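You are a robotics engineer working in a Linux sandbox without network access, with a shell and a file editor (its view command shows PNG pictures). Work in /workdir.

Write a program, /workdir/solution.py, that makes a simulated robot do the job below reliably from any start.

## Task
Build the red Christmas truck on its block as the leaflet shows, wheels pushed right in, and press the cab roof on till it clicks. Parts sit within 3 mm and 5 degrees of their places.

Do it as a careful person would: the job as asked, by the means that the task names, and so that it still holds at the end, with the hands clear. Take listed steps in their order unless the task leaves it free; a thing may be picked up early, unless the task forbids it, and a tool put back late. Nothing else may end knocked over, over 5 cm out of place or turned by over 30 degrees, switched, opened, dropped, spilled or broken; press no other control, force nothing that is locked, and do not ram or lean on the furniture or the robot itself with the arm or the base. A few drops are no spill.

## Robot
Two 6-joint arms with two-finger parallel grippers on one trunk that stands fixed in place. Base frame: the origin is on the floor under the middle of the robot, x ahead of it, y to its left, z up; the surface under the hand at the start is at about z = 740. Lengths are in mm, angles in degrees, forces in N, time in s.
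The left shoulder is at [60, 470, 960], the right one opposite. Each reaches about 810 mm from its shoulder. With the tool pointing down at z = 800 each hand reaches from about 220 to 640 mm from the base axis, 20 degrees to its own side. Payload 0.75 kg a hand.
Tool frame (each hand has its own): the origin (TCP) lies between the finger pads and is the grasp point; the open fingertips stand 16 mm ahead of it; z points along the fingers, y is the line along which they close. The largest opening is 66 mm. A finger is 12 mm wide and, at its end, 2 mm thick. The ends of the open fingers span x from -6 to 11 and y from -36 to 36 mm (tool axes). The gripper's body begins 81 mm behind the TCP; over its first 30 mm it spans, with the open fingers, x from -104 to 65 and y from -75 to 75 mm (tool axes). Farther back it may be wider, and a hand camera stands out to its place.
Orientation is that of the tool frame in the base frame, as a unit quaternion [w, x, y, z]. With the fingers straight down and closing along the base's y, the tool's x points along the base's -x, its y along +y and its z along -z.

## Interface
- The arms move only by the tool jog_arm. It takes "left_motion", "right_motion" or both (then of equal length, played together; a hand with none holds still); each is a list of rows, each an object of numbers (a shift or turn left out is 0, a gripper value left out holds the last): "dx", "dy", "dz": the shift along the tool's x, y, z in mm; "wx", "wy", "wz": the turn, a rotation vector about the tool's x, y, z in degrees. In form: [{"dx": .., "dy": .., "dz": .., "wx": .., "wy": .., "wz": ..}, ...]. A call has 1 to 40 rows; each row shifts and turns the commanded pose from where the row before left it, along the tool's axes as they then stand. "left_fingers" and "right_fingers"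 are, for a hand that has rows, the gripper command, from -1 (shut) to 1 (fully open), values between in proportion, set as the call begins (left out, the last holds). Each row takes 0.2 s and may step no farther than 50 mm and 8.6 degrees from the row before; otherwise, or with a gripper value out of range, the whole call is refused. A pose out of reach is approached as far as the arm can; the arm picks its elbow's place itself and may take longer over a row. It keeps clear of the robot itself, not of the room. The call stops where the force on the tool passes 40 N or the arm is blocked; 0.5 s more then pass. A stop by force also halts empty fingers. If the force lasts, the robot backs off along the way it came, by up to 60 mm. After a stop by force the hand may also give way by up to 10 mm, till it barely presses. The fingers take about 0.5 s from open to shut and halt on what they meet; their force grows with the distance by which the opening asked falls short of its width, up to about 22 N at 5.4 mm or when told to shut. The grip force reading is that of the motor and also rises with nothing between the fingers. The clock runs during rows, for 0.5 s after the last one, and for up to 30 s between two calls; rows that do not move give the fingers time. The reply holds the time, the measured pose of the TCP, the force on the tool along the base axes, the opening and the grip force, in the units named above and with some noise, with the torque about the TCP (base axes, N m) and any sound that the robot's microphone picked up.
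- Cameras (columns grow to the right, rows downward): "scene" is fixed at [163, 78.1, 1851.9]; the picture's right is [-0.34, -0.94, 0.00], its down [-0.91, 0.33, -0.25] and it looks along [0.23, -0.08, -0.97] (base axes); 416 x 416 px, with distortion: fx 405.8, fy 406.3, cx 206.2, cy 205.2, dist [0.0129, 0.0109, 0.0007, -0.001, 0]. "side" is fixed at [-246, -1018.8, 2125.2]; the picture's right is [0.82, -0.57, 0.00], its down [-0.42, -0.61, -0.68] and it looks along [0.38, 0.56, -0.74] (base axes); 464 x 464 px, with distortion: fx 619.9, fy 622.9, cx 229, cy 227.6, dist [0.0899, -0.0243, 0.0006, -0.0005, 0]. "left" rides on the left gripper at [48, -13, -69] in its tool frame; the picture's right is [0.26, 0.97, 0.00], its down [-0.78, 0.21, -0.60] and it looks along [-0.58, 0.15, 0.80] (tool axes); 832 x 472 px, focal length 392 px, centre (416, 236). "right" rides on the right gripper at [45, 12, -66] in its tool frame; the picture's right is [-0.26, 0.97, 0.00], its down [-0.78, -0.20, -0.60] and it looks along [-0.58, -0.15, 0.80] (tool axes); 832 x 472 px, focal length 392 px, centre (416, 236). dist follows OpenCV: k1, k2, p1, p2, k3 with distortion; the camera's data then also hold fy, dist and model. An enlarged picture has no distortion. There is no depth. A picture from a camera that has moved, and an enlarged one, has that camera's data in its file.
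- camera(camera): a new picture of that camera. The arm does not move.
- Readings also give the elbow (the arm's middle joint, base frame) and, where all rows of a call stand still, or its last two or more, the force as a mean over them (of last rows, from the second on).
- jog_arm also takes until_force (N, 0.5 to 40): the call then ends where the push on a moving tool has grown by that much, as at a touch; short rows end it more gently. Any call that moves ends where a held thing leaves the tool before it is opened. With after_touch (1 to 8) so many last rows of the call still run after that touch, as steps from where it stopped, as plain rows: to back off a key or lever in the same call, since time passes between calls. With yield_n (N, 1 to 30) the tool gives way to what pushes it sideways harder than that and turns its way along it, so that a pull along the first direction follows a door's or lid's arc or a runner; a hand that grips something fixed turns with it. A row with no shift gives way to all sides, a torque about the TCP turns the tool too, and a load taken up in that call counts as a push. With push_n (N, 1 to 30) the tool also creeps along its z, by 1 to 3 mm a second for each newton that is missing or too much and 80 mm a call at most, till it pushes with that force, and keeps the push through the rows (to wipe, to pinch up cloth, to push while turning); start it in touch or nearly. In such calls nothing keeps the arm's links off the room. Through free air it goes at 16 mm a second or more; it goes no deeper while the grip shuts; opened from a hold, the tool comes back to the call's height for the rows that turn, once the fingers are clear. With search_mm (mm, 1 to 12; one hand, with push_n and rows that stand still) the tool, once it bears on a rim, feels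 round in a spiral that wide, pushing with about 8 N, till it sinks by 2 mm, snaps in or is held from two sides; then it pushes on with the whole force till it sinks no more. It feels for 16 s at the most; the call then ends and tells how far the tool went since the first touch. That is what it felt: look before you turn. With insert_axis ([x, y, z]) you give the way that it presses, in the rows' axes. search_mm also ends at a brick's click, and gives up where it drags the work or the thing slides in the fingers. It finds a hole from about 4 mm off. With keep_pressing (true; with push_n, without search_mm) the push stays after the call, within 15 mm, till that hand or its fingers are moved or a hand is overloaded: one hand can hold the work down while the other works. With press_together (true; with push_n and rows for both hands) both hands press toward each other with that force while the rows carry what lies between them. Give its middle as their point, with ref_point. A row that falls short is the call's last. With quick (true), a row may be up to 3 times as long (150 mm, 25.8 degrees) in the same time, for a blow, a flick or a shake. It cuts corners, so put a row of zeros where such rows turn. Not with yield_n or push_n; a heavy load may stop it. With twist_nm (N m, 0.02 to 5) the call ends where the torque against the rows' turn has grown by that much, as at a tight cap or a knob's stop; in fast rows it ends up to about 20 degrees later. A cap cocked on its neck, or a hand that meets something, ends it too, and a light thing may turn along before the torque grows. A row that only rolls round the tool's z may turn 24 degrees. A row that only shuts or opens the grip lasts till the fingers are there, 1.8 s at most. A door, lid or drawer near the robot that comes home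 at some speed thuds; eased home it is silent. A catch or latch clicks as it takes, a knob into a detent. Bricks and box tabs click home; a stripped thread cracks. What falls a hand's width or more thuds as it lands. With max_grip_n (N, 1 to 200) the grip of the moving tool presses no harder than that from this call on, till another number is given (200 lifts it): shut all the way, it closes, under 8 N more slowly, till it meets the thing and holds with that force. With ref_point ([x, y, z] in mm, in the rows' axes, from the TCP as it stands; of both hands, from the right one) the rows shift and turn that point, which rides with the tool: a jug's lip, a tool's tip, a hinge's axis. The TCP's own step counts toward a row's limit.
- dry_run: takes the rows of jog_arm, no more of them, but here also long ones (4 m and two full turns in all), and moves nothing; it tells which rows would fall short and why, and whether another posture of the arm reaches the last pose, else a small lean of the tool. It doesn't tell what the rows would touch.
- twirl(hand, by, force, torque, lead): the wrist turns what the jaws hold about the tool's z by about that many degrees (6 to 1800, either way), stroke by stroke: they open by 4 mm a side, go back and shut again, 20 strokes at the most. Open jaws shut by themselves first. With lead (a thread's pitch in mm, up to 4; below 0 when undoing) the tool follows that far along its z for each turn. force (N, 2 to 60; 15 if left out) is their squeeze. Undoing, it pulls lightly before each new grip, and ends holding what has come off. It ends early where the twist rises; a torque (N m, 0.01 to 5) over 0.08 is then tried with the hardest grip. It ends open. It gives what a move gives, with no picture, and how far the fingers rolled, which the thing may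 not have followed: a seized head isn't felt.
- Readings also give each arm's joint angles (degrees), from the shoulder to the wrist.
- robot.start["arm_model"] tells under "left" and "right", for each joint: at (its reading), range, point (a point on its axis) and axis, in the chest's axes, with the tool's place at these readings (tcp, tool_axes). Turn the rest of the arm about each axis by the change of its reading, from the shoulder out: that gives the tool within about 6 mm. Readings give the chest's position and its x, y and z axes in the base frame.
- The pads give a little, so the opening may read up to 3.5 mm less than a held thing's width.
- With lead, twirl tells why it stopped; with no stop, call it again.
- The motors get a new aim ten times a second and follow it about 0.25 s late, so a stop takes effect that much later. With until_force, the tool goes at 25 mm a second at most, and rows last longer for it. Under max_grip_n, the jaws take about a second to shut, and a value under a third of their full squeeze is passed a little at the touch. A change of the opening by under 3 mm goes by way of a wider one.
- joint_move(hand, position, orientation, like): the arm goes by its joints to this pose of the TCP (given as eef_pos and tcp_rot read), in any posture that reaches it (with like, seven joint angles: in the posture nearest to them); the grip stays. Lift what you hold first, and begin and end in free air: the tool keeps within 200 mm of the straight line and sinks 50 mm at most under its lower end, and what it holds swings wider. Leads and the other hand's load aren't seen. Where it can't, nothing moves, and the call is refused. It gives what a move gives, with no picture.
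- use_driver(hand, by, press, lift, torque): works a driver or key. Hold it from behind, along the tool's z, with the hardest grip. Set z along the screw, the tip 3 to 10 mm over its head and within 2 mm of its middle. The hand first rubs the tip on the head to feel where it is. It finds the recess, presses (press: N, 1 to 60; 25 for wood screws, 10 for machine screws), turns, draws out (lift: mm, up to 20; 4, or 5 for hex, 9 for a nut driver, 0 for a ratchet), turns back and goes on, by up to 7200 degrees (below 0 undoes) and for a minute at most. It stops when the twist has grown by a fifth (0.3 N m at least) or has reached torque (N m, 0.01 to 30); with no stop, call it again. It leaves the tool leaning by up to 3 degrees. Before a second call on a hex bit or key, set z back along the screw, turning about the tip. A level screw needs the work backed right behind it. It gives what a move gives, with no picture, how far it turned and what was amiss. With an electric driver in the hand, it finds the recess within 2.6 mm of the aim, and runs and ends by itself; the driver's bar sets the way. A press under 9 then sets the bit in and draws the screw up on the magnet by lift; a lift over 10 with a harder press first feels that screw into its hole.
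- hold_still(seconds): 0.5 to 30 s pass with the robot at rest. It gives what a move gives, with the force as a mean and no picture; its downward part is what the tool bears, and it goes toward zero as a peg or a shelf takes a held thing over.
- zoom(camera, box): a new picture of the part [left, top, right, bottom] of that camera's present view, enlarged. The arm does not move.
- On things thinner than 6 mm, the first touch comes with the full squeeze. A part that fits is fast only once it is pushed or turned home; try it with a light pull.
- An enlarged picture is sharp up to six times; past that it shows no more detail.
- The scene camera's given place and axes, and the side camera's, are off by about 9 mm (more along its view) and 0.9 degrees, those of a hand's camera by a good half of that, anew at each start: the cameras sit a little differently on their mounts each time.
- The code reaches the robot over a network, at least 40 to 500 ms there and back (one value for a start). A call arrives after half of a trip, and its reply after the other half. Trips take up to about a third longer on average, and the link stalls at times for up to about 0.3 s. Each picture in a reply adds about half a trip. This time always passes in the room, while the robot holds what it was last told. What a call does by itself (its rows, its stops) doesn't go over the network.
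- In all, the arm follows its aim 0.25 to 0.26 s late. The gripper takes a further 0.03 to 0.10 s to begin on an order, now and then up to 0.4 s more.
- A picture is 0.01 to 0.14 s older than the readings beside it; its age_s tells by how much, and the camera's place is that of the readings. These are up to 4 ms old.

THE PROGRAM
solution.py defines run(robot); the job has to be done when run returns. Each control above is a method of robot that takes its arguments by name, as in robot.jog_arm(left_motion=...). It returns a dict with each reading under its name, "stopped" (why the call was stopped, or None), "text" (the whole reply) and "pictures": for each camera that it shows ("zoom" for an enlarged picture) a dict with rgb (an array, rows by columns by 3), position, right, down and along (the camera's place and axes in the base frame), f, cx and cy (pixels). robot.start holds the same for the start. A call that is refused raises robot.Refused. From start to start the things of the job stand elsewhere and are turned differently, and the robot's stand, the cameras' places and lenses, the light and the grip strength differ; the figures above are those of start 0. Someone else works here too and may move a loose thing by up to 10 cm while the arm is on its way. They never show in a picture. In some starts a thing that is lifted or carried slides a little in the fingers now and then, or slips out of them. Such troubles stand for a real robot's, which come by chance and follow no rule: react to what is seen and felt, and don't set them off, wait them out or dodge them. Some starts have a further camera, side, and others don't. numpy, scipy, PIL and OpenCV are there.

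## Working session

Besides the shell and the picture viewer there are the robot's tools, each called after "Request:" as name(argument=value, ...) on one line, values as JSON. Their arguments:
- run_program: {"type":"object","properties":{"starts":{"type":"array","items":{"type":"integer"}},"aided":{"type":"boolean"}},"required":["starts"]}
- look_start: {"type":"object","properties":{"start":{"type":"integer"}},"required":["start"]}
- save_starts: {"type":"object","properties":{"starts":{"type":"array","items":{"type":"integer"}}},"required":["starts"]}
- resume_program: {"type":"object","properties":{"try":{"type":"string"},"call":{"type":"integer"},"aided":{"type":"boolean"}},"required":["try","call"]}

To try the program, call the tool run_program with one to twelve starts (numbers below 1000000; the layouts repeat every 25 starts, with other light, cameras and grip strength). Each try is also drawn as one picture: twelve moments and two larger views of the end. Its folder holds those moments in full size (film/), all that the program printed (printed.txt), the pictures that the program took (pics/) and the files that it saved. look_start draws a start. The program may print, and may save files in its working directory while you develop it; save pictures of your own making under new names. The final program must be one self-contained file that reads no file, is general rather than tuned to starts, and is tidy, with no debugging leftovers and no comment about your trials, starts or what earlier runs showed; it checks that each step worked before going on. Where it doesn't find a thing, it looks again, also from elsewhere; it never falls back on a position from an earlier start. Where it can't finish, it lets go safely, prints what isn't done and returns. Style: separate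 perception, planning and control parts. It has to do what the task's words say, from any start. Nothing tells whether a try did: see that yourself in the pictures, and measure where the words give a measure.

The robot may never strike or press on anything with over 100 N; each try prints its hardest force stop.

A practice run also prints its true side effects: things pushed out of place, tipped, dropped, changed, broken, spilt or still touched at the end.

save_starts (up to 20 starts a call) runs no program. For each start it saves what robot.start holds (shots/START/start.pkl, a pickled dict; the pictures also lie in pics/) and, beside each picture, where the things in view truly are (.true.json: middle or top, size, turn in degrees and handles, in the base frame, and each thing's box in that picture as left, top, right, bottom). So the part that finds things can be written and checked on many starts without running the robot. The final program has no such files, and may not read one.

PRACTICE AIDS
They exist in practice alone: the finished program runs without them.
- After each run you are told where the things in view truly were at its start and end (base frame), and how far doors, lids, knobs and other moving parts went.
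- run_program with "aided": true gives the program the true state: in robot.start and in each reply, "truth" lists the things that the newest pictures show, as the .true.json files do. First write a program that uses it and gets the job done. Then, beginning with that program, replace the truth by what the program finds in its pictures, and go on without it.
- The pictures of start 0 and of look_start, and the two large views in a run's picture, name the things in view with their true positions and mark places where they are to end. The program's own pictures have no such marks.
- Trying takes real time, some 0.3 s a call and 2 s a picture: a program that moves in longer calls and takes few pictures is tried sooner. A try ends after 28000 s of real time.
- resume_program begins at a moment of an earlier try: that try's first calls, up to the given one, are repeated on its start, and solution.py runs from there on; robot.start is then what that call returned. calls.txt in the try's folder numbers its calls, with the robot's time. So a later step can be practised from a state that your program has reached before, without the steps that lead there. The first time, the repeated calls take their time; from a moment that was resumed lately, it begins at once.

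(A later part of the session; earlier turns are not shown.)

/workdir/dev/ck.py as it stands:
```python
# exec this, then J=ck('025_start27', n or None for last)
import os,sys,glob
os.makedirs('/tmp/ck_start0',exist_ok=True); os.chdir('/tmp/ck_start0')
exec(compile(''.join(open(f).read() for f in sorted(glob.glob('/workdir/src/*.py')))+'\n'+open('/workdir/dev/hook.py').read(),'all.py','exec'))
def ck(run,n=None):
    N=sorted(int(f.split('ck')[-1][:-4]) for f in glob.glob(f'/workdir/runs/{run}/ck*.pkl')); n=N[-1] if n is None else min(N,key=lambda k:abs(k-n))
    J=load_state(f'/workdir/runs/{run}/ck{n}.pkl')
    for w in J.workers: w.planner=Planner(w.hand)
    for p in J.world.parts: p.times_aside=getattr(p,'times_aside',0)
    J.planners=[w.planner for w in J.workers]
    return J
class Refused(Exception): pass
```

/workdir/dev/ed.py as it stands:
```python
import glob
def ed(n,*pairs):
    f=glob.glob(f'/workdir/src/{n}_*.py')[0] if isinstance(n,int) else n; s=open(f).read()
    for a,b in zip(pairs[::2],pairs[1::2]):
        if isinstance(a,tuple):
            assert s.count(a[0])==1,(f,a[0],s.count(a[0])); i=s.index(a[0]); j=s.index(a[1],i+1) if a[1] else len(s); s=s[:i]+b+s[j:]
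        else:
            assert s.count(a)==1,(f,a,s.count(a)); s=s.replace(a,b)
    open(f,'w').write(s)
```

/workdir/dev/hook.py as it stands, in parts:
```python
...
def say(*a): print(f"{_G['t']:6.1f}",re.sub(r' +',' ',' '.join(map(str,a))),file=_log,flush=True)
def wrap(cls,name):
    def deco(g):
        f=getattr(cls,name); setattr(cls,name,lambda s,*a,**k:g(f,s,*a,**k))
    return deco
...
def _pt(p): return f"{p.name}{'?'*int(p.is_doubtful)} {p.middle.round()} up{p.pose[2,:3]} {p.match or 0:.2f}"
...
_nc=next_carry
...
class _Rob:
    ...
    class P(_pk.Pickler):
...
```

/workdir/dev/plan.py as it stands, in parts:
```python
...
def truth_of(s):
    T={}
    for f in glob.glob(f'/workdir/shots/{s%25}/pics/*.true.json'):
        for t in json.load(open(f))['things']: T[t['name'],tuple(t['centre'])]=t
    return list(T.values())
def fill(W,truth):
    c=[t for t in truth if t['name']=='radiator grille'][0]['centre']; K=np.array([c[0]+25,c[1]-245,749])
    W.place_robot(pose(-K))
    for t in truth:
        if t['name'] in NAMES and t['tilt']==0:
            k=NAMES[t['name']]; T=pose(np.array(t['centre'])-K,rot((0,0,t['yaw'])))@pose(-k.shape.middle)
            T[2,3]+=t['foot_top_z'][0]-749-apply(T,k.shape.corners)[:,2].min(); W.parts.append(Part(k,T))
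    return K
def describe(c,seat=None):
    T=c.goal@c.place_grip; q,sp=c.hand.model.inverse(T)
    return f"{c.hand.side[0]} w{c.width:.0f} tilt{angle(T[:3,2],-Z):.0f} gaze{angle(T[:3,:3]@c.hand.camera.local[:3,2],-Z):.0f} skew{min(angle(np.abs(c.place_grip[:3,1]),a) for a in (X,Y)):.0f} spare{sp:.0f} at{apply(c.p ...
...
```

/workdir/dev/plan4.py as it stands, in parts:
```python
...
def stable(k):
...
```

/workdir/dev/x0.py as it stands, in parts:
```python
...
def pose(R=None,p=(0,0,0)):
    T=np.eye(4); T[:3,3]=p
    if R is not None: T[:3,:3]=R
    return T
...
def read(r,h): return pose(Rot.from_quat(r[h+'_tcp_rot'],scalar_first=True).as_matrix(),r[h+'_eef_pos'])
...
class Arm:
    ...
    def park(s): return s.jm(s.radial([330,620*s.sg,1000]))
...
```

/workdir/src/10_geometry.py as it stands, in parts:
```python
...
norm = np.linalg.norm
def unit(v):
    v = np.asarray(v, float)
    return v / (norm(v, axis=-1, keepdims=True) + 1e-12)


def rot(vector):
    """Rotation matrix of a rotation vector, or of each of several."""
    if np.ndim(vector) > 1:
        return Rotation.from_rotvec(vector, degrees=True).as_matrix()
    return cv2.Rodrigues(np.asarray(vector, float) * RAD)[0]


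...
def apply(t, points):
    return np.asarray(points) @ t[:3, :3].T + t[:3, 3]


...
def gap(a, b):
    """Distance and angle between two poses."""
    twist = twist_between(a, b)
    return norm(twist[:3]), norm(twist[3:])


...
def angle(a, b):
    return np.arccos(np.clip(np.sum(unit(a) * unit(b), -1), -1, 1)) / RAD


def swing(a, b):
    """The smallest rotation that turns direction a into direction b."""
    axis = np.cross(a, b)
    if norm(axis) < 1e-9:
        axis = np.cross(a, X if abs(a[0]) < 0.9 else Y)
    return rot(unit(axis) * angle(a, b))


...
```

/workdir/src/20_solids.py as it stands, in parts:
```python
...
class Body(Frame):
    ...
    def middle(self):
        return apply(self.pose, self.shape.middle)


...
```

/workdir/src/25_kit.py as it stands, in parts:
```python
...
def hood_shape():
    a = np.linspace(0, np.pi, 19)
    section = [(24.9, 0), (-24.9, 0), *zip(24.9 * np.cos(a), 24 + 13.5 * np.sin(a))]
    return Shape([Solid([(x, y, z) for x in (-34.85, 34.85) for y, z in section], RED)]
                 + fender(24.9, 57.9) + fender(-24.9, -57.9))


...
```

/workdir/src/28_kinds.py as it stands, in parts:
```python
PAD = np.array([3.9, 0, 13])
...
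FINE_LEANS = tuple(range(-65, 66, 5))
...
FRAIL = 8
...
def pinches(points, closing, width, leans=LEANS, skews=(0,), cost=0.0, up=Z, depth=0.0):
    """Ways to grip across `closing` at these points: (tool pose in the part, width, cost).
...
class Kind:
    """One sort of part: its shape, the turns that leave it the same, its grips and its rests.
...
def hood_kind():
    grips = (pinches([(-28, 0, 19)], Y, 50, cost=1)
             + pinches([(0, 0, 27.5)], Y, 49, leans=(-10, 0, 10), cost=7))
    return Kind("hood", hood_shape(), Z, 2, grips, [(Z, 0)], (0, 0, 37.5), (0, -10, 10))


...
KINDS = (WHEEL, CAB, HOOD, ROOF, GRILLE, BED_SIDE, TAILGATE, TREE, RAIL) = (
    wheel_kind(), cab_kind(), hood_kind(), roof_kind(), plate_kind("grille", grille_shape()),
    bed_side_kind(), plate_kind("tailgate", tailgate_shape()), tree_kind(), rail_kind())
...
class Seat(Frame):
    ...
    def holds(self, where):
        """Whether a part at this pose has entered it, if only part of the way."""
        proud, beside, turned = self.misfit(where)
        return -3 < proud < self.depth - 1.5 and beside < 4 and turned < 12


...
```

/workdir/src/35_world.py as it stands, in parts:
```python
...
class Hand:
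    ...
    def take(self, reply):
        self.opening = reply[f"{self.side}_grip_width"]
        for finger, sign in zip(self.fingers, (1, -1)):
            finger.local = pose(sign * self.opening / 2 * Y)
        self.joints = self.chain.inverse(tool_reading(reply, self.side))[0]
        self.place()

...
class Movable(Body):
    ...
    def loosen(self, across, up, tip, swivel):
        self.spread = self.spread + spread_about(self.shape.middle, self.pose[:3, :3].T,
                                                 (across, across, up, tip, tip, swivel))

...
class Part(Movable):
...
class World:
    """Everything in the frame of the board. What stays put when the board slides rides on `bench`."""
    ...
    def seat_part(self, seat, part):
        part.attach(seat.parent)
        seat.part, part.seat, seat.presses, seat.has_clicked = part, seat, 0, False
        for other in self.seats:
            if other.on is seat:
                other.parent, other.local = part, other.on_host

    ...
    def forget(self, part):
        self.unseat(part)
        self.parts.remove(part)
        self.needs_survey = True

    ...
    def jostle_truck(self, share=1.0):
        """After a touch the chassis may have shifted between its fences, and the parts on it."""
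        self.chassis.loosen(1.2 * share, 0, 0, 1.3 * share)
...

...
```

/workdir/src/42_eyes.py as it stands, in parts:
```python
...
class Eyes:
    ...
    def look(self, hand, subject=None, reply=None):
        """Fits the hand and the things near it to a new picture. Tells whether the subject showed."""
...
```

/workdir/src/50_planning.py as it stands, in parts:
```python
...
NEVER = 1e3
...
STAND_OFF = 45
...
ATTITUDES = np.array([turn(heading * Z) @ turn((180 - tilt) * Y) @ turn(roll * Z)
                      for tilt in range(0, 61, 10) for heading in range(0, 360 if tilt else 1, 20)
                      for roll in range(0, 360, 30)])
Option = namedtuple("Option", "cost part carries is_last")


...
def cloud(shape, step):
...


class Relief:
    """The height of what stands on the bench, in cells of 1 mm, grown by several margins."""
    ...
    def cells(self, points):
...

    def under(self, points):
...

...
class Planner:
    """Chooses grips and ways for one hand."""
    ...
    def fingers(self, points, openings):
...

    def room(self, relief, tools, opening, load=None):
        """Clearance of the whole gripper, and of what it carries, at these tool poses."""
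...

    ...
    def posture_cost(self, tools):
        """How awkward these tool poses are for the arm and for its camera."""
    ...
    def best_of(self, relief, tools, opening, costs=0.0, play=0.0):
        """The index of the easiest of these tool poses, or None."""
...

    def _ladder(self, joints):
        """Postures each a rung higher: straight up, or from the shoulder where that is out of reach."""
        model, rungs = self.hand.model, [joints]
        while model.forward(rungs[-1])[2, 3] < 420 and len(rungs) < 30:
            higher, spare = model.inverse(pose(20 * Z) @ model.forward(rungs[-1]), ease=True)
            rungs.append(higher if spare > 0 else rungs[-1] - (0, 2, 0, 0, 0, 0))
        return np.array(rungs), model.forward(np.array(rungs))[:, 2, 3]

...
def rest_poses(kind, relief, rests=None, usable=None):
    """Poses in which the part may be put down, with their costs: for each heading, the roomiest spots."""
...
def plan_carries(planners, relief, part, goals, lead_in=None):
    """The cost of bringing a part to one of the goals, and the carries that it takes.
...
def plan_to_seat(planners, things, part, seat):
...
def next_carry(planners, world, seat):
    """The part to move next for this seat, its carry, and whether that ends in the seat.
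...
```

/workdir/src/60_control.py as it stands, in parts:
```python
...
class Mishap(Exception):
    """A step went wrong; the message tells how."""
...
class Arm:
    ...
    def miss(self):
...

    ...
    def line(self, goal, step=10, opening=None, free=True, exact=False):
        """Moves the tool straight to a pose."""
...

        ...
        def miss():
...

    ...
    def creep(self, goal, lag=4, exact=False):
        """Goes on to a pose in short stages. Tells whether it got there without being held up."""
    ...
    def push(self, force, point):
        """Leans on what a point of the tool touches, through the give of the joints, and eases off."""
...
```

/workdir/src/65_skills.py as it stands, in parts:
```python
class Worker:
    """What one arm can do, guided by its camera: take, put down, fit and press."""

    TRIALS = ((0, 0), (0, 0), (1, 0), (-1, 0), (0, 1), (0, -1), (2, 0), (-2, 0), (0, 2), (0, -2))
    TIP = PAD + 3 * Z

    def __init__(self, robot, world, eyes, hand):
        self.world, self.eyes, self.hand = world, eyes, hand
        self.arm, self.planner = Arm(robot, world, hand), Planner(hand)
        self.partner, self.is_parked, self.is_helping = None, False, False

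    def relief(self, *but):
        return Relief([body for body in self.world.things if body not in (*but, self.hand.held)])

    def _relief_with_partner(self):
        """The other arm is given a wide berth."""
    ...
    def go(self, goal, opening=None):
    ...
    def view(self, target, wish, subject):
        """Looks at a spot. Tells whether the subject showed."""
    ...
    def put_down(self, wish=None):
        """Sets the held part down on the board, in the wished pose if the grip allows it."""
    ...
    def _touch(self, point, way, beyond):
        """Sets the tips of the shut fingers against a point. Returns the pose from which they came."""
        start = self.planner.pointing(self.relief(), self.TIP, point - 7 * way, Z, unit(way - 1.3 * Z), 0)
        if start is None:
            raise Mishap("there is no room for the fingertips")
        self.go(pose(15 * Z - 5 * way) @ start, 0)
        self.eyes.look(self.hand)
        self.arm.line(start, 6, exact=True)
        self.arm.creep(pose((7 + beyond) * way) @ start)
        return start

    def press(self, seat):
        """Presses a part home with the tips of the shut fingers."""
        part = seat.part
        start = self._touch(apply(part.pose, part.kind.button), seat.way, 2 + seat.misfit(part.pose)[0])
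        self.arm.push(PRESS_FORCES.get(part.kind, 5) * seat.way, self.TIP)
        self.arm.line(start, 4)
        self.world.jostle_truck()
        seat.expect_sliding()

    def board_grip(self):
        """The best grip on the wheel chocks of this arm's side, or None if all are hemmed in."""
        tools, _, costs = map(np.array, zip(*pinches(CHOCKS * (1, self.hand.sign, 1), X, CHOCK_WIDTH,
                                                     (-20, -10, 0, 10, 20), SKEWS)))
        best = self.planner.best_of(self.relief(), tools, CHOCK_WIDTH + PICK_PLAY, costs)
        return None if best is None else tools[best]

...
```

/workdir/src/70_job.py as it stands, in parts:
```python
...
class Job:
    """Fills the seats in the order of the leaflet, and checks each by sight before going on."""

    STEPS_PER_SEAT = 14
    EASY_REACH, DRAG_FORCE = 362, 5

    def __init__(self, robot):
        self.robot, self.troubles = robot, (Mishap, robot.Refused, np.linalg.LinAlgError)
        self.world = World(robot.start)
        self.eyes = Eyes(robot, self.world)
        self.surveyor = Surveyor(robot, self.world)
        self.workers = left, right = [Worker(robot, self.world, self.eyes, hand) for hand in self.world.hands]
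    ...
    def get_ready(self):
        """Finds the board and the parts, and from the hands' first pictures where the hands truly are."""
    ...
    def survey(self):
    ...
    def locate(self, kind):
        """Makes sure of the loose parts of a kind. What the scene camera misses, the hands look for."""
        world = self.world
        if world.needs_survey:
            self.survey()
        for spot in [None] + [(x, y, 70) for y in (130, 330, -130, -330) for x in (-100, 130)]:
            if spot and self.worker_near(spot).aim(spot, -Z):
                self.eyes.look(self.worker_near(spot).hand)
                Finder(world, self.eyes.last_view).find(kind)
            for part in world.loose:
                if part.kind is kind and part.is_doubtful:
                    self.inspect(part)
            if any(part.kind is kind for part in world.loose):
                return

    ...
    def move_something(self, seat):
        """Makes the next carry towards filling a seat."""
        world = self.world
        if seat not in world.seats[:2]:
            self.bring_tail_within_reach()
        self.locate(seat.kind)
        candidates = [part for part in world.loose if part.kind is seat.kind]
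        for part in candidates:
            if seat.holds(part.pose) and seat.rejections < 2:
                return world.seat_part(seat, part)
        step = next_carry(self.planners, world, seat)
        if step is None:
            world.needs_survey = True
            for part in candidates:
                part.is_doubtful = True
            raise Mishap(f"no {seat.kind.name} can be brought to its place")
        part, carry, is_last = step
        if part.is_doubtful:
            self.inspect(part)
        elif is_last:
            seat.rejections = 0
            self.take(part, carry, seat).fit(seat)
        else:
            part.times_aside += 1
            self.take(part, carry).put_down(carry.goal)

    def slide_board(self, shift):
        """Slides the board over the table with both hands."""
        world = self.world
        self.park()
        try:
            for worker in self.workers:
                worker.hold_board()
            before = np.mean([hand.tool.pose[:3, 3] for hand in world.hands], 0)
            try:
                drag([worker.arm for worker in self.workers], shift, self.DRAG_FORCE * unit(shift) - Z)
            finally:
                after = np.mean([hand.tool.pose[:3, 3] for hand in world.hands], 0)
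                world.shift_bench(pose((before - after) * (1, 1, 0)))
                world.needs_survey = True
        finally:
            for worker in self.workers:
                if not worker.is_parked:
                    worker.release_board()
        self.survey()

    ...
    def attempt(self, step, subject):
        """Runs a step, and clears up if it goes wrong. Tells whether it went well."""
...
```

View /tmp/a.png

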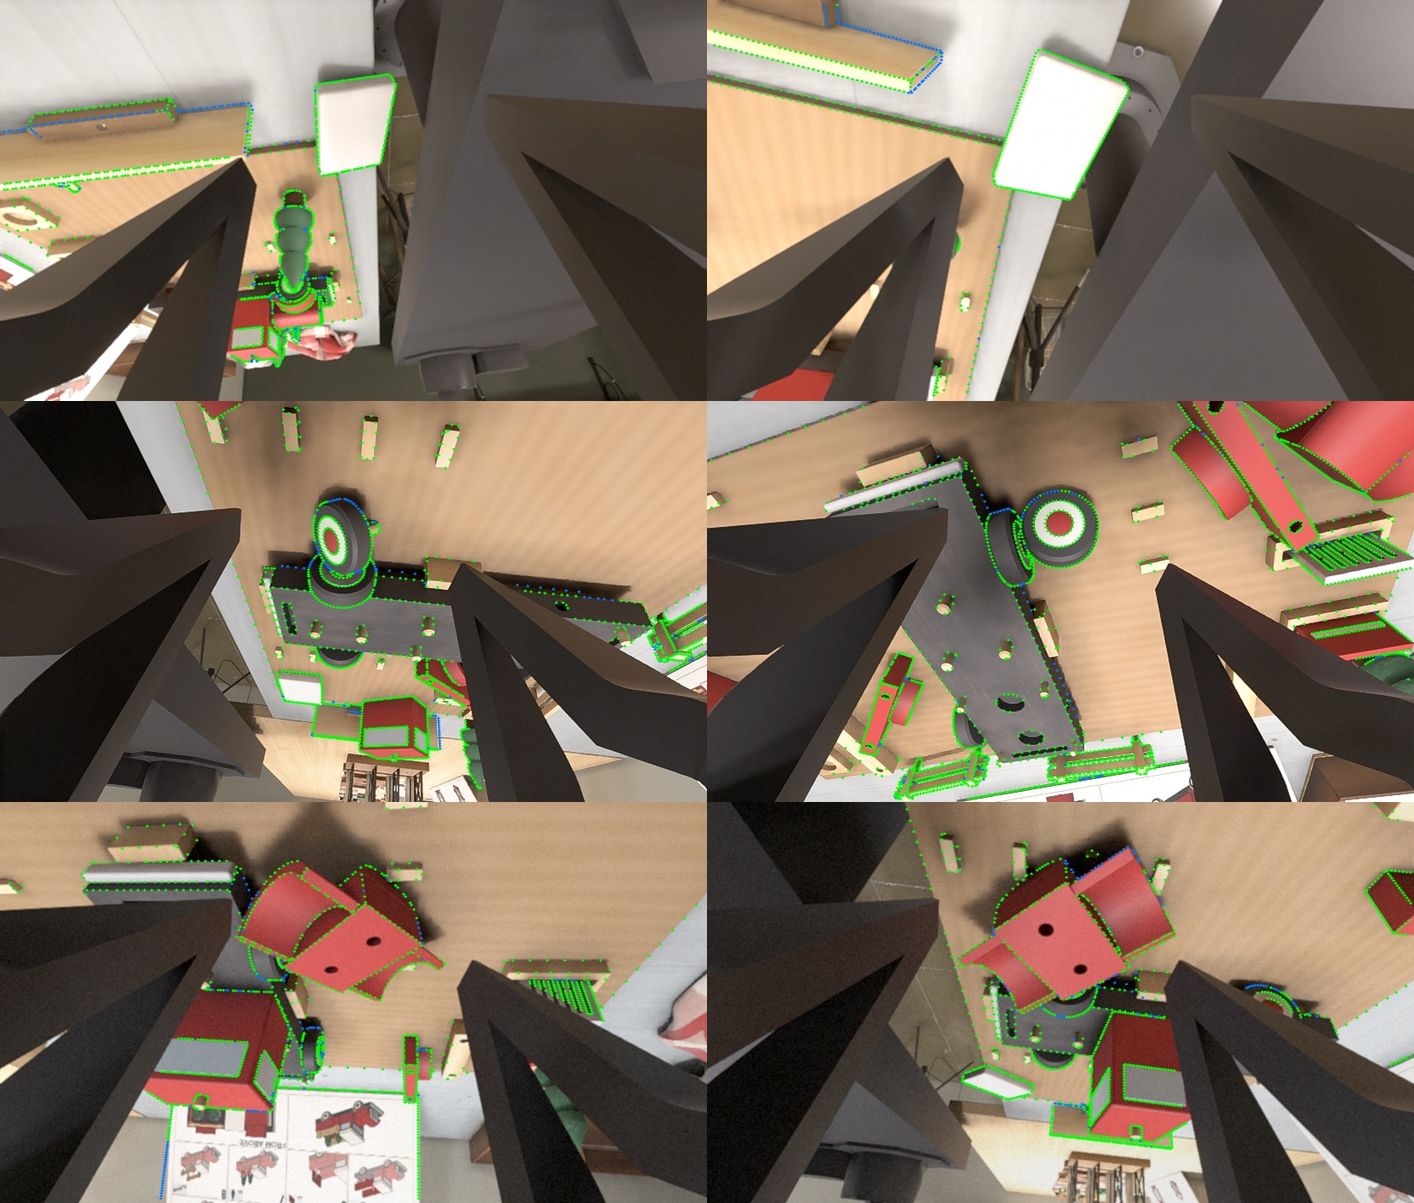

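```bash
cd /workdir; cat > /tmp/e1.py <<'EOF'
exec(open('/workdir/dev/ed.py').read())
ed('/workdir/src/28_kinds.py','''leans=(-10, 0, 10), cost=7))
    return Kind("hood", hood_shape(), Z, 2, grips, [(Z, 0)],''','''leans=(-10, 0, 10), cost=7)
             + pinches([(x, 0, 7) for x in (0, 10)], Y, 50, leans=FINE_LEANS, up=-Z, cost=FRAIL))
    return Kind("hood", hood_shape(), Z, 2, grips, [(Z, 0), (X, 2)],''')
ed('/workdir/src/50_planning.py','''Option = namedtuple("Option", "cost part carries is_last")
''','''TIP = PAD + 3 * Z
Option = namedtuple("Option", "cost part carries is_last")
Nudge = namedtuple("Nudge", "cost part hand start shift")
''','''    def _ladder(self, joints):
''','''    def raking(self, before, after, target, shift):
        """A pose from which the tips of the shut fingers can go from the target by this shift, or None."""
        tools = pose(target) @ ATTITUDES @ pose(-TIP)
        costs = np.maximum(self.posture_cost(pose(shift) @ tools), self.posture_cost(pose(STAND_OFF * Z) @ tools))
        chosen = np.argsort(costs)[:150]
        tools, costs = tools[chosen], costs[chosen]
        for share in (0.3, 0.65, 1):
            costs = costs + NEVER * (self.room(after, pose(share * shift) @ tools, 0) < 1)
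        best = self.best_of(before, tools, 0, costs)
        return None if best is None else tools[best]

    def _ladder(self, joints):
''')
open('/workdir/src/50_planning.py','a').write('''

def pushes(relief, part):
    """Level pushes that would bring a part more into the open: (cost, where the fingertips begin, their shift)."""
    points = apply(part.pose, cloud(part.shape, 4))
    floor, open_spot = points[:, 2].min(), (-30, np.copysign(190, part.middle[1]), 0)

    def overlap(shift, margin=0):
        moved = points + shift
        return np.clip(relief.layers[margin][relief.cells(moved)] / relief.FINE - moved[:, 2] - 1, 0, 40).mean()

    for way, length in itertools.product(rot(np.outer(range(0, 360, 20), Z)) @ X, (25, 45)):
        end = part.middle + length * way
        gain = norm(part.middle - open_spot) - norm(end - open_spot)
        if gain < 0 and np.any(np.abs(end[:2]) > (150, 280)):
            continue
        along, aside = ((points - part.middle) @ axis for axis in (way, np.cross(Z, way)))
        in_line = np.abs(aside) < 6
        back, top = along[in_line].min(), points[in_line, 2].max()
        rubbing = max(overlap(share * length * way) for share in (0.25, 0.5, 0.75, 1)) - overlap(0)
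        for run_up in (6, 14):
            track = part.middle + np.outer(np.arange(back - run_up, back + length), way)
            height = max(floor + min(0.45 * (top - floor), 12), relief.under(track).max() + 2.7)
            if height < top - 2:
                yield (40 * max(rubbing, 0) + 2 * overlap(length * way, -1) - gain / 5 + run_up / 10,
                       np.r_[track[0, :2], height], way, length, run_up)


def nudges(planners, world, part, seat):
    """Ways to push a part that can't be gripped where it lies, each with the cost of going on from there."""
    others = [body for body in world.things if body is not part]
    before, after, tried = Relief(world.things), Relief(others), []
    for cost, target, way, length, run_up in sorted(pushes(after, part), key=lambda push: push[0])[:36]:
        for planner in sorted(planners, key=lambda planner: norm(planner.hand.model.shoulder - target)):
            if len(tried) > 4 or any(way @ other > 0.99 for other in tried):
                break
            start = planner.raking(before, after, target, (run_up + length) * way)
            if start is not None:
                tried.append(way)
                pushed = Part(part.kind, pose(length * way) @ part.pose)
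                onward = [plan_to_seat(planners, [*others, pushed], wanted, seat)[0]
                          for wanted in (pushed, *world.loose) if wanted is not part and wanted.kind is seat.kind]
                repeats = sum(gap(start, failed)[0] < 12 for failed in planner.failed_picks)
                yield Nudge(cost + min([80, *onward]) / 2 + 20 * repeats, part, planner.hand, start,
                            (run_up + length) * way)
''')
ed('/workdir/src/50_planning.py','''into the open: (cost, where the fingertips begin, their shift)."""''','''into the open.

    Each is a cost, the spot where the fingertips begin, their way, how far they push and their run-up.
    """''')
ed('/workdir/src/65_skills.py','''    TIP = PAD + 3 * Z
''','''''','''self.relief(), self.TIP,''','''self.relief(), TIP,''','''seat.way, self.TIP)''','''seat.way, TIP)''','''take, put down, fit and press.''','''take, put down, fit, press and push.''','''    def board_grip(self):
''','''    def nudge(self, part, start, shift):
        """Pushes a loose part along with the tips of the shut fingers."""
        hand, arm, planned = self.hand, self.arm, part.pose
        self.planner.failed_picks.append(start)
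        self.go(pose(STAND_OFF * Z) @ start, 0)
        for height in (18, 0):
            part.loosen(0.7, 0.5, 0.5, 0.7)
            self.eyes.look(hand, part)
            if gap(planned, part.pose)[0] > 6:
                raise Mishap(f"the {part.name} lies otherwise than it seemed")
            arm.line(pose(height * Z) @ start, 8, free=height > 0, exact=True)
        self.world.forget(part)
        self.world.jostle_truck(0.4)
        if arm.miss() < 5:
            arm.creep(pose(shift) @ start, lag=7)
        arm.line(pose(STAND_OFF * Z - 0.15 * shift) @ hand.tool.pose, 8)

    def board_grip(self):
''')
ed('/workdir/src/70_job.py','''        candidates = [part for part in world.loose if part.kind is seat.kind]
        for part in candidates:
            if seat.holds(part.pose) and seat.rejections < 2:
''','''        for part in world.loose:
            if part.kind is seat.kind and seat.holds(part.pose) and seat.rejections < 2:
''','''            world.needs_survey = True
            for part in candidates:
                part.is_doubtful = True
            raise Mishap(f"no {seat.kind.name} can be brought to its place")
''','''            return self.free_up(seat)
''','''    def slide_board(self, shift):
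''','''    def free_up(self, seat):
        """No carry helps this seat. Looks again, and if it is still so, pushes a part into the open."""
        world = self.world
        self.survey()
        for part in world.loose:
            part.is_doubtful |= part.kind is seat.kind
        self.locate(seat.kind)
        if next_carry(self.planners, world, seat) is None:
            near = [part for part in world.loose
                    if part.kind is seat.kind or norm(part.middle - seat.pose[:3, 3]) < part.shape.radius + 40]
            options = [nudge for part in near for nudge in nudges(self.planners, world, part, seat)]
            if not options or not any(part.kind is seat.kind for part in near):
                raise Mishap(f"no {seat.kind.name} can be brought to its place")
            _, part, hand, start, shift = min(options, key=lambda nudge: nudge.cost)
            self.workers[world.hands.index(hand)].nudge(part, start, shift)

    def slide_board(self, shift):
''','STEPS_PER_SEAT = 14','STEPS_PER_SEAT = 18')
EOF
python /tmp/e1.py; grep -n "TIP" src/*.py | cut -c1-120
cat > /tmp/t2.py <<'EOF'
exec(open('/workdir/dev/ck.py').read())
import time
for run,n in (('040_start172',None),('040_start187',153),('040_start199',337)):
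    J=ck(run,n); w=J.world
    seat=next(s for s in w.seats if not s.is_done and not s.part)
    for k in range(5):
        r=_nc(J.planners,w,seat)
        if r is None:
            t=time.time(); part=next(p for p in w.loose if p.kind is seat.kind)
            N=list(nudges(J.planners,w,part,seat)); print(run,'nudges',part.middle,round(time.time()-t,1))
            for x in N: print('   ',round(float(x.cost),1),x.hand.side,apply(x.start,TIP),x.shift,'z',x.start[:3,2],'y',x.start[:3,1])
            if not N: break
            x=min(N,key=lambda x:x.cost); part.pose=pose(x.shift*.8)@part.pose; continue
        part,c,last=r
        print(run,seat.name,part.name,part.middle.round(),f'{c.cost:.0f}',describe(c,seat if last else None),c.goal[:3,3],c.goal[2,:3])
        if last: break
        part.pose=c.goal
EOF
python /tmp/t2.py; cat dev/plan4.py; cat dev/mess.py
```

```text
src/50_planning.py:15:TIP = PAD + 3 * Z
src/50_planning.py:227:        tools = pose(target) @ ATTITUDES @ pose(-TIP)
src/65_skills.py:248:        start = self.planner.pointing(self.relief(), TIP, point - 7 * way, Z, unit(way - 1.3 * Z), 
src/65_skills.py:261:        self.arm.push(PRESS_FORCES.get(part.kind, 5) * seat.way, TIP)
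040_start172 nudges [-194.8 -323.8    3.9] 2.0
    53.4 right [-222.3 -371.4    1.9] [15.5 26.8  0. ] z [-0.5  0.2 -0.9] y [0.3 0.9 0. ]
    59.6 right [-203.5 -373.     0.6] [ 5.4 30.5  0. ] z [-0.3  0.1 -0.9] y [-0.3 -0.9  0. ]
    70.0 right [-185.5 -376.5    0.6] [-5.4 30.5  0. ] z [-0.3  0.2 -0.9] y [0.6 0.8 0. ]
    247.2 right [-166.2 -373.4    1.5] [-15.5  26.8   0. ] z [-0.4  0.3 -0.9] y [0.6 0.8 0. ]
040_start172 nudges [-182.4 -302.3    3.9] 1.9
    61.2 right [-216.1 -274.     1.7] [ 23.7 -19.9   0. ] z [-0.3  0.  -0.9] y [-0. -1.  0.]
    64.3 right [-173.1 -355.     0.6] [-5.4 30.5  0. ] z [-0.2  0.4 -0.9] y [0.9 0.5 0. ]
    69.0 right [-224.1 -287.1    1.8] [ 36.6 -13.3   0. ] z [-0.3  0.  -0.9] y [-0. -1.  0.]
    71.0 right [-153.8 -351.9    1.5] [-15.5  26.8   0. ] z [-0.2  0.3 -0.9] y [0.9 0.5 0. ]
    51.3 right [-226.3 -302.3    1.9] [39.  0.  0.] z [-0.3  0.  -0.9] y [-0. -1.  0.]
040_start172 roof roof [-151. -302.    4.] 21 r w57 tilt15 gaze23 skew0 spare17 at[0. 0. 8.] short0/0 [-17.4  -0.5 108.7] [-0. -0.  1.]
040_start187 nudges [-78.   77.8  13.8] 1.1
    6.4 left [-109.8   51.1   29.8] [45.2 37.9  0. ] z [ 0.1 -0.3 -0.9] y [-1.  -0.2  0. ]
    7.9 left [-109.6   66.3   11.6] [47.9 17.4  0. ] z [ 0.1 -0.1 -1. ] y [0.9 0.3 0.1]
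    12.3 left [-62.1  64.5  11.6] [-39.1  32.8   0. ] z [-0.5 -0.2 -0.9] y [-0.3  0.9  0. ]
    14.3 left [-57.5  70.3  11.6] [-47.9  17.4   0. ] z [-0.3  0.  -0.9] y [0. 1. 0.]
    21.8 left [-111.1   77.8   11.6] [51.  0.  0.] z [ 0.  0. -1.] y [-1. -0. -0.]
040_start187 rear left wheel wheel [-42. 108.  14.] 4 l w46 tilt30 gaze10 skew0 spare23 at[ 0. -7. -3.] short2/0 [70.5 45.9 27. ] [0. 0. 1.]
040_start199 hood hood [-86. 101.  21.] 30 l w50 tilt55 gaze21 skew0 spare24 at[0. 0. 7.] [-99.4 195.8  34.9] [1. 0. 0.]
040_start199 hood hood [-90. 212.  35.] 6 l w50 tilt40 gaze76 skew0 spare30 at[-28.   0.  19.] short0/0 [-82.    1.9  36. ] [0. 0. 1.]
# plans for parts dropped in their stable poses: python dev/plan4.py N kinds...
exec(open('/workdir/dev/ck.py').read())
import pickle
def stable(k):
    pts=k.shape.corners; com=np.mean([s.corners.mean(0)*ConvexHull(s.corners).volume for s in k.shape.bulk],0)/np.mean([ConvexHull(s.corners).volume for s in k.shape.bulk]); out=[]
    for e in ConvexHull(pts).equations:
        up=-e[:3]
        if any((k.twins[:,:3,:3]@up@u).max()>np.cos((9 if k.is_round else 4)*RAD) for u in out): continue
        R=swing(up,Z); P=(pts-com)@R.T; low=P[P[:,2]<P[:,2].min()+.3][:,:2]
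        try: m=-ConvexHull(low).equations[:,2].max()
        except Exception: continue
        if m>(.2 if k.is_round else .12*-P[:,2].min()): out.append(up)
    return out
rng=np.random.default_rng(1); N=int(sys.argv[1])
for k in KINDS:
    if sys.argv[2:] and not any(a in k.name for a in sys.argv[2:]): continue
    for up in stable(k):
        res=[]
        for n in range(N):
            s=int(rng.choice([1,5,12,23])); W=World(pickle.load(open(f'/workdir/shots/{s}/start.pkl','rb'))); fill(W,truth_of(s)); PL=[Planner(h) for h in W.hands]
            seat=[q for q in W.seats if q.kind is k][-1]
            for q in W.seats:
                p=min((p for p in W.loose if p.kind is q.kind),key=lambda p:norm(p.middle-q.pose[:3,3]*(1,4,1)))
                if q is seat: break
                p.pose=q.pose; W.seat_part(q,p)
            R=Relief([b for b in W.things if b is not p]); pts=cloud(k.shape,5)
            while True:
                T=pose((rng.uniform(-190,230),rng.uniform(-330,330),0),rot(rng.uniform(0,360)*Z)@swing(up,Z))@pose(-k.shape.middle); P=apply(T,pts); u=R.under(P)
                if u.max()<.5 and np.ptp(u)<.5: break
            T[2,3]+=u.max()-P[:,2].min(); p.pose=T; t0=_t.time(); r=_nc(PL,W,seat); dt=_t.time()-t0
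            res.append(f"NONE{p.middle[:2].round()}" if r is None else f"{r[1].cost:.0f}"+('' if r[2] else 'r' if r[0] is p else 'c')); res[-1]+=f'({dt:.0f}s)'*(dt>8)
        print(k.name,up.round(2).tolist(),' '.join(res),flush=True)
# practice only: topples parts before the build
MESS={125:[(CAB,(1,0,.85))],126:[(ROOF,(0,3,-1)),(BED_SIDE,(0,1,.6)),(BED_SIDE,(0,1,.6))],130:[(CAB,(0,1,0)),(GRILLE,(1,0,0)),(TAILGATE,(-1,0,0)),(HOOD,(1,0,0))],
      137:[(ROOF,(0,3,-1)),(BED_SIDE,(0,1,.6)),(TAILGATE,(1,0,0))],148:[(CAB,(1,0,.85)),(ROOF,(0,3,-1))]}
@wrap(Job,'get_ready')
def _(f,s):
    f(s); W=s.world
    for kind,up in MESS.get(int(os.getcwd().split('start')[-1]),[]):
        def step():
            p=[p for p in W.loose if p.kind is kind and p.pose[2,2]>.95][0]; R=Relief([b for b in W.things if b is not p])
            for u in (unit(up),unit(np.array(up)+.25*Z),unit(np.array(up)+Z*(kind in (GRILLE,TAILGATE)))):
                c,cs=plan_carries(s.planners,R,p,[(T,k+8*(abs(T[1,3])<120)) for T,k in rest_poses(kind,R,[(u,0)])])
                if len(cs)==1: break
            say('MESS',kind.name,u.round(2),round(c),[describe(c) for c in cs])
            if cs: s.take(p,cs[0]).put_down(cs[0].goal)
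        s.attempt(step,'the mess'); s.survey()
```

```bash
cd /workdir; cat > /tmp/e2.py <<'EOF'
exec(open('/workdir/dev/ed.py').read())
ed('/workdir/src/50_planning.py','range(0, 360, 20), Z)) @ X','range(0, 360, 15), Z)) @ X',
'''        gain = norm(part.middle - open_spot) - norm(end - open_spot)
        if gain < 0 and np.any(np.abs(end[:2]) > (150, 280)):
            continue
''','''        if np.any((np.abs(end[:2]) > (150, 280)) & (end[:2] * way[:2] > 1)):
            continue
        gain = norm(part.middle - open_spot) - norm(end - open_spot)
''','''        for run_up in (6, 14):
''','''        best_height = floor + min(0.45 * (top - floor), 12)
        cost = 25 * max(rubbing, 0) + 2 * overlap(length * way, -1) - gain / 5
        for run_up in (6, 14):
''','''max(floor + min(0.45 * (top - floor), 12), relief.under''','''max(best_height, relief.under''',
'''                yield (40 * max(rubbing, 0) + 2 * overlap(length * way, -1) - gain / 5 + run_up / 10,
                       np.r_[track[0, :2], height], way, length, run_up)''','''                yield cost + run_up / 10 + height - best_height, np.r_[track[0, :2], height], way, length, run_up''',
'[:36]','[:48]')
EOF
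python /tmp/e2.py; python /tmp/t2.py | cut -c1-130
cat > dev/plan5.py <<'EOF'
# ideal chains for parts dropped in any equilibrium, near other things: python dev/plan5.py N kinds...
exec(open('/workdir/dev/plan4.py').read().split('rng=')[0].replace("m>(.2 if k.is_round else .12*-P[:,2].min())","m>.05").replace("else 4)","else 12)"))
rng=np.random.default_rng(int(os.environ.get('SEED',2))); N=int(sys.argv[1])
for k in KINDS:
    if sys.argv[2:] and not any(a in k.name for a in sys.argv[2:]): continue
    for up in stable(k):
        res=[]
        for n in range(N):
            s=int(rng.choice([1,5,12,23])); W=World(pickle.load(open(f'/workdir/shots/{s}/start.pkl','rb'))); fill(W,truth_of(s)); PL=[Planner(h) for h in W.hands]
            seat=[q for q in W.seats if q.kind is k][-1]
            for q in W.seats:
                p=min((p for p in W.loose if p.kind is q.kind),key=lambda p:norm(p.middle-q.pose[:3,3]*(1,4,1)))
                if q is seat: break
                p.pose=q.pose; W.seat_part(q,p)
            for o in W.loose:
                if o is not p and abs(o.middle[1])<135: W.parts.remove(o)
            R=Relief([b for b in W.things if b is not p]); pts=cloud(k.shape,5)
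            while True:
                T=pose((rng.uniform(-190,200),rng.uniform(-300,300),0),rot(rng.uniform(0,360)*Z)@swing(up,Z))@pose(-k.shape.middle); P=apply(T,pts); u=R.under(P)
                near=max(R.under(P+d).max() for d in 5*np.array([X,-X,Y,-Y]))>15
                if u.max()<.5 and np.ptp(u)<.5 and (near or n==0): break
            T[2,3]+=u.max()-P[:,2].min(); p.pose=T; out=''; m0=p.middle[:2].round()
            for step in range(6):
                r=_nc(PL,W,seat)
                if r is None:
                    G=list(nudges(PL,W,p,seat))
                    if not G: out+='!'; break
                    x=min(G,key=lambda x:x.cost); p.pose=pose(x.shift*.8)@p.pose; out+='n'; continue
                out+=f"{r[1].cost:.0f}"+('.' if r[2] else 'r' if r[0] is p else 'c')
                if r[2]: break
                r[0].pose=r[1].goal; r[0].times_aside+=1
                if k.tipped is not None and min(angle(t[:3,:3]@p.pose[2,:3],k.tipped) for t in k.twins)<3: out+='tip.'; break
            res.append(out+('' if out[-1]=='.' else f'FAIL{m0}'))
        print(k.name,up.round(2).tolist(),' '.join(res),flush=True)
EOF
(timeout 280 python dev/plan5.py 4 wheel hood roof grille tree > /tmp/p1.txt 2>&1 &) ; timeout 280 python dev/plan5.py 4 cab bed tailgate rail > /tmp/p2.txt 2>&1; sleep 1; cat /tmp/p1.txt /tmp/p2.txt
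```

```text
040_start172 nudges [-194.8 -323.8    3.9] 1.1
    53.4 right [-222.3 -371.4    1.9] [15.5 26.8  0. ] z [-0.5  0.2 -0.9] y [0.3 0.9 0. ]
    57.4 right [-207.9 -372.7    1. ] [ 8.  29.9  0. ] z [-0.5  0.2 -0.9] y [0.3 0.9 0. ]
    65.5 right [-194.8 -374.7    0.1] [ 0. 31.  0.] z [-0.4  0.3 -0.9] y [0.6 0.8 0. ]
040_start172 nudges [-182.4 -302.3    3.9] 1.8
    62.5 right [-182.4 -353.3    0.1] [ 0. 31.  0.] z [-0.2  0.1 -1. ] y [-0.3 -0.9  0. ]
    48.0 right [-226.3 -302.3    1.9] [39.  0.  0.] z [-0.3  0.  -0.9] y [-0. -1.  0.]
    54.1 right [-220.1 -312.4    1.9] [29.9  8.   0. ] z [-0.3  0.  -0.9] y [-0. -1.  0.]
    86.5 right [-195.5 -351.2    1. ] [ 8.  29.9  0. ] z [-0.4  0.3 -0.9] y [0.6 0.8 0. ]
    112.7 right [-209.9 -350.     1.9] [15.5 26.8  0. ] z [-0.2  0.  -1. ] y [-0. -1.  0.]
040_start172 roof roof [-151. -302.    4.] 21 r w57 tilt15 gaze23 skew0 spare17 at[0. 0. 8.] short0/0 [-17.4  -0.5 108.7] [-0. -0.
040_start187 nudges [-78.   77.8  13.8] 0.9
    6.3 left [-107.2   60.9   11.6] [44.2 25.5  0. ] z [ 0.  -0.2 -1. ] y [-1.  -0.2  0. ]
    9.2 left [-110.3   69.1   11.6] [49.3 13.2  0. ] z [ 0.  -0.2 -1. ] y [-1.  -0.2  0. ]
    13.9 left [-63.7  63.5  11.6] [-21.9  21.9   0. ] z [-0.5 -0.2 -0.9] y [-0.3  0.9  0. ]
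    13.3 left [-59.4  67.1  11.6] [-44.2  25.5   0. ] z [-0.5 -0.2 -0.9] y [-0.3  0.9  0. ]
    14.7 left [-56.9  72.1  11.6] [-49.3  13.2   0. ] z [-0.3  0.  -0.9] y [0. 1. 0.]
040_start187 rear left wheel wheel [-43.  98.  14.] 5 l w46 tilt20 gaze55 skew0 spare21 at[ 0. -7. -3.] short2/0 [70.5 45.9 27. ] 
040_start199 hood hood [-86. 101.  21.] 30 l w50 tilt55 gaze21 skew0 spare24 at[0. 0. 7.] [-99.4 195.8  34.9] [1. 0. 0.]
040_start199 hood hood [-90. 212.  35.] 6 l w50 tilt40 gaze76 skew0 spare30 at[-28.   0.  19.] short0/0 [-82.    1.9  36. ] [0. 0.
wheel [-0.68, -0.64, -0.36] 4. 24r4. 33. 12r4.
wheel [0.0, -1.0, -0.0] 17. 20r4. 11. 15r4.
wheel [0.1, -0.0, -1.0] 7. 0c16r5. 51r6. 0c34.
wheel [-0.0, 1.0, 0.0] 24r4. 36r4. 25r4. 25r3.
hood [-0.0, -0.0, 1.0] 3. 3. 2. 1.
hood [0.0, -0.05, -1.0] 22r5. 22r6. 25r6. 22r6.
hood [-1.0, -0.0, -0.0] 6. 18r5. 16r5. 23r5.
roof [1.0, -0.0, 0.0] 17rtip. 22rtip. 14rtip. 19rtip.
roof [0.0, 0.0, -1.0] 45rtip. n19r36rtip. 46r35rtip. n19r36rtip.
roof [0.0, 0.0, 1.0] 2. 7. n17. 1.
roof [-0.0, -1.0, -0.0] 11. 14r5. 9. 5.
grille [-1.0, 0.0, 0.0] 40r28r9. 32r9. n54r28r9. 33r28r9.
grille [1.0, -0.0, 0.0] 33r28r9. n33r28r9. 28r9. n33r9.
grille [-0.0, -1.0, -0.0] 19r9. n18r9. 17r9. 23r9.
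grille [-0.0, -0.0, -1.0] nnnnnnFAIL[-56.  77.] nnnnnnFAIL[ 160. -160.] nnnnnnFAIL[ 10. -76.] nn!FAIL[114. 177.]
grille [0.0, 0.0, 1.0] 9. 11. 13r9. 16r9.
grille [-0.0, 1.0, -0.0] 23r9. 1c21r9. 0c34r9. 60r34r12.
tree [0.98, 0.16, -0.11] 33r8. 17. 19r9. 33r6.
tree [0.0, -0.0, 1.0] 1. 7. 7. 1.
tree [0.0, -0.0, -1.0] 19r8. 18r7. 18r6. 20r9.
cab [-0.32, 0.0, -0.95] 17r5. 16r4. 31r5. 18r4.
cab [-0.0, -0.21, -0.98] 12r4. 15r4. 15r4. 15r4.
cab [1.0, -0.0, -0.0] 29r0. 28r0. 32r0. 28r0.
cab [-0.0, -1.0, 0.0] 7. 18. 5. 6.
cab [0.0, 0.0, 1.0] 0. 0. 1. 3.
cab [0.0, -0.0, -1.0] 14r4. 18r6. 21r4. 20r4.
bed side [0.0, 0.53, -0.85] 57rtip. 47rtip. 46rtip. 54rtip.
bed side [1.0, -0.0, -0.0] 23rtip. 6r2. 5r0. 11r5.
bed side [0.0, 0.0, 1.0] 2r0. 5. 9r5. 3.
bed side [-0.0, -0.0, -1.0] 62r38. 0c81r43. 68r44. n29r6c56r42.
bed side [-1.0, 0.0, 0.0] 15r3. 7r0. 12rtip. 8r0.
bed side [-0.0, -1.0, -0.0] 44. 52r47. 39. 45.
bed side [0.0, 1.0, 0.0] 8rtip. 8rtip. 9rtip. 8rtip.
tailgate [-1.0, 0.0, 0.0] 37r27r7. 26r3. 28r23r3. 43r27r7.
tailgate [1.0, -0.0, 0.0] 22r3. 0c38r22r1. 39r22r3. 35r21r1.
```

```bash
cd /workdir; grep -h "left the tool" runs/0{2[6-9],3*,40}_*/printed.txt | sed 's/: the .*row/ row/; s/ (.*//' | sort | uniq -c | tr '\n' ';'; echo; grep -n -B7 -A14 "MISHAP the right arm" runs/040_start194/log.txt | cut -c1-170; grep -n -B3 -A3 "doesn't sit right" runs/040_start194/log.txt | cut -c1-170
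cat > dev/short.py <<'EOF'
# practice only (run aided): short trials of the recoveries
def _build(s):
    S=int(os.getcwd().split('start')[-1]); W=s.world; STOP={172:'roof',187:'rear left wheel',199:'hood',9:'cab'}
    s.get_ready(); s.survey()
    if S in STOP:
        for seat in W.seats:
            if not s.fill(seat) or seat.name==STOP[S]: break
    elif S in (130,126):
        for up in ((1,0,0),(0,.05,-1)):
            def step():
                s.locate(HOOD); p=next(p for p in W.loose if p.kind is HOOD); R=Relief([b for b in W.things if b is not p])
                c,cs=plan_carries(s.planners,R,p,rest_poses(HOOD,R,[(unit(up),0)]))
                say('MESS',up,round(c),[describe(c) for c in cs])
                if cs: s.take(p,cs[0]).put_down(cs[0].goal)
                if len(cs)>1: step()
            s.attempt(step,'the mess'); s.survey()
        for seat in W.seats[4:6]: s.fill(seat)
    else:
        for kind in (WHEEL,ROOF,BED_SIDE,RAIL,TREE,HOOD,CAB,WHEEL,RAIL,ROOF):
            def step():
                s.locate(kind); p=min((p for p in W.loose if p.kind is kind),key=lambda p:p.middle[2]); seat=next(q for q in W.seats if q.kind is kind)
                G=list(nudges(s.planners,W,p,seat))
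                if not G: return say('NO NUDGE',_pt(p))
                x=min(G,key=lambda x:x.cost); w=s.workers[W.hands.index(x.hand)]
                if x.hand.mount_checks<2: w.view((-60,150*x.hand.sign,0),-Z,None); w.view(W.chassis.middle,-Z,W.chassis)
                w.nudge(p,x.start,x.shift)
            s.attempt(step,'the nudge'); s.survey()
    s.park()
Job.build=_build
@wrap(Job,'attempt')
def _(f,s,*a): return f(s,*a) if _G['t']<930 else False
EOF
cat >> dev/hook.py <<'EOF'
@wrap(Worker,'nudge')
def _(f,s,p,T,d): say('NUDGE',_pt(p),s.hand.side,apply(T,TIP),d); return f(s,p,T,d)
EOF
cat dev/fake.py | head -50
```

```text
      1 At the cab row 16;      1 At the cab row 6;      1 At the cab row 8;      1 At the cab row 9;      1 At the front tree row 9;      1 At the hood row 15;      1 At the hood row 8;      1 At the hood row 9;      1 At the left bed side row 1;      3 At the left bed side row 9;      1 At the left stake rail row 11;      1 At the rear left wheel row 9;      1 At the rear right wheel row 10;      1 At the rear tree row 9;      1 At the right bed side row 11;      1 At the right bed side row 32;      1 At the right bed side row 9;      1 At the right stake rail row 10;      1 At the right stake rail row 4;      1 At the right stake rail row 9;      1 At the roof row 10;      1 At the roof row 13;      1 At the tailgate row 10;
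121- 573.4 INSPECT L61 3s roof [-147. -209. 8.] up[ 0. -0. 1.] 0.83 -> roof [-148. -209. 8.] up[-0. -0. 1.] 0.83
122- 573.4 == roof 0.1s roof [-148. -209. 8.] cost 3 r w57 tilt15 gaze22 skew0 spare29 at[0. 0. 8.] short0/0
123- 582.4  L62 pick b0.85 t0.3 c0.00/0.4 True 0.85/0.9 [-0.3 0. 0.1 0. -0.2 -0. ]
124- 585.4  L63 pick b0.85 t0.1 c0.00/0.4 True 0.82/0.7 [ 0.2 0.3 -0.1 -0.2 0.2 -0. ]
125- 593.4  grip 57.5 [ 0.1 -0.3 -0.2]
126- 595.9  L64 watch b0.85 t0.1 c0.00/0.4 True 0.81/0.5 [ 0. -0.8 0.2 0.1 0.1 0.6]
127- 600.0  TEXT ['stopped in row 13 (right hand): the held thing left the tool; the commanded pose is now the measured one']
128: 600.0 MISHAP the right arm was stopped: stopped in row 13 (right hand): the held thing left the tool; the commanded pose is now the measured one
129- 601.4 CK 252
130- 608.0 BENCH [0.2 0. 0. ] [0. 0. 0.] [102.6 -0.4 0. ]
131- 608.0 SURVEY L65 2s lost [] new ['roof [-106. -158. 7.] up[0. 0. 1.] 0.86'] lacks []
132- 608.0 == roof 0.1s roof [-106. -158. 7.] cost 6 r w57 tilt0 gaze36 skew0 spare23 at[ -0. -25. 8.] short0/0
133- 624.1  L66 view b0.82 t0.9 c0.78/0.4 True 0.78/0.4 [ 0.3 -0.4 0. 0. 0. 0.1]
134- 629.4  L67 pick b0.79 t0.4 c0.78/0.4 True 0.81/1.0 [ 0.3 1.8 5.3 3.3 0.9 -0.1]
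135- 629.4 MISHAP the roof lies otherwise than it seemed
136- 632.7 CK 269
137- 632.7 == roof 0.0s roof [-106. -157. 12.] cost 2 r w57 tilt15 gaze51 skew0 spare27 at[0. 0. 8.] short0/0
138- 636.9  L68 view b0.82 t0.7 c0.78/0.4 True 0.78/0.4 [-0. -0.1 0. 0. 0. 0.1]
139- 647.9  L69 pick b0.80 t0.2 c0.00/0.4 True 0.84/0.6 [-0. 0.3 0.2 0. -0.3 -0.2]
140- 650.8  L70 pick b0.81 t0.3 c0.00/0.4 True 0.82/0.5 [-0.1 -0.1 -0.2 0.1 0. 0. ]
141- 657.6  grip 57.5 [-0.1 0.3 -0.7]
142- 660.3  L71 watch b0.80 t0.2 c0.00/0.4 True 0.79/0.5 [-0.1 -0.6 0. -0.2 0. -0.1]
369-1713.0  misfit check rear right wheel [1. 0.4 1.7]
370-1718.6  L195 view b0.83 t0.4 c0.63/0.4 True 0.76/0.7 [ 0.3 2.9 10.7 -16.2 -0.4 0.4]
371-1718.6  misfit check hood [10.1 8.2 16.3]
372:1718.6 MISHAP the hood doesn't sit right
373-1718.6 CK 696
374-1718.6 == hood 0.1s hood [-83. 7. 65.] cost 5 l w50 tilt0 gaze36 skew0 spare23 at[-28. 0. 19.] short0/0
375-1732.8  L196 view b0.83 t0.3 c0.79/0.4 True 0.79/0.4 [0.2 0.1 0. 0. 0. 0.1]
# smoke test: ideal robot, no vision
import sys,os,pickle
S=int(sys.argv[1]); os.makedirs(f'/tmp/fake_start{S}',exist_ok=True); os.chdir(f'/tmp/fake_start{S}')
exec(compile(open('/workdir/solution.py').read(),'/workdir/solution.py','exec'))
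class R:
    class Refused(Exception): pass
    def __init__(s):
        s.start=pickle.load(open(f'/workdir/shots/{S%25}/start.pkl','rb')); s.r=dict(s.start); s.r.update(text='',stopped=None,time=0); s.H={k:Hand(k,s.start,Frame()) for k in('left','right')}; s.cmd={}
    def put(s,k):
        c=s.H[k].chain; q=c.inverse(s.cmd[k])[0]; T=c.forward(q-sag_and_friction(c,q)[0])
        s.r[k+'_eef_pos']=T[:3,3]; s.r[k+'_tcp_rot']=np.roll(Rotation.from_matrix(T[:3,:3]).as_quat(),1); s.r['time']+=.9; return dict(s.r)
    def joint_move(s,hand,position,orientation,like):
        s.cmd[hand]=pose(position,Rotation.from_quat(np.roll(orientation,-1)).as_matrix()); return s.put(hand)
    def jog_arm(s,**a):
      for k in('left','right'):
       if k+'_motion' in a:
        assert len(a[k+'_motion'])<=40
        for r in a[k+'_motion']: s.cmd[k]=twisted(s.cmd[k],np.array([r.get(n,0) for n in Arm.ROW])); s.r['time']+=.2
        if k+'_fingers' in a: s.r[k+'_grip_width']=max((a[k+'_fingers']+1)*33,(7 if any(f.name=='hold_board' for f in _tb.extract_stack()) else G['w']) if 'max_grip_n' in a else 0)
        o=s.put(k)
      return o
G={'w':40}
_sf=sag_and_friction
def sag_and_friction(c,q): a,b=_sf(c,q); return 0*a,0*b
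def look(s,h,sub=None,**k):
    for b in (sub,s.world.chassis):
        if b: b.spread=np.eye(6)*.01
    if getattr(sub,'seat',None): sub.pose=sub.seat.pose
    return True
Arm._give=lambda *a:np.zeros(6)
Arm.push=lambda *a:0
Eyes.look=look
_p=Worker.pick
def pick(s,p,c): G['w']=c.width; _p(s,p,c); G['w']=40
Worker.pick=pick
run(R()); print(os.popen('grep -c . log.txt; grep -E "==|MISHAP|PRESS|END" log.txt | cut -c1-130 | uniq -f1 | head -24').read())
```

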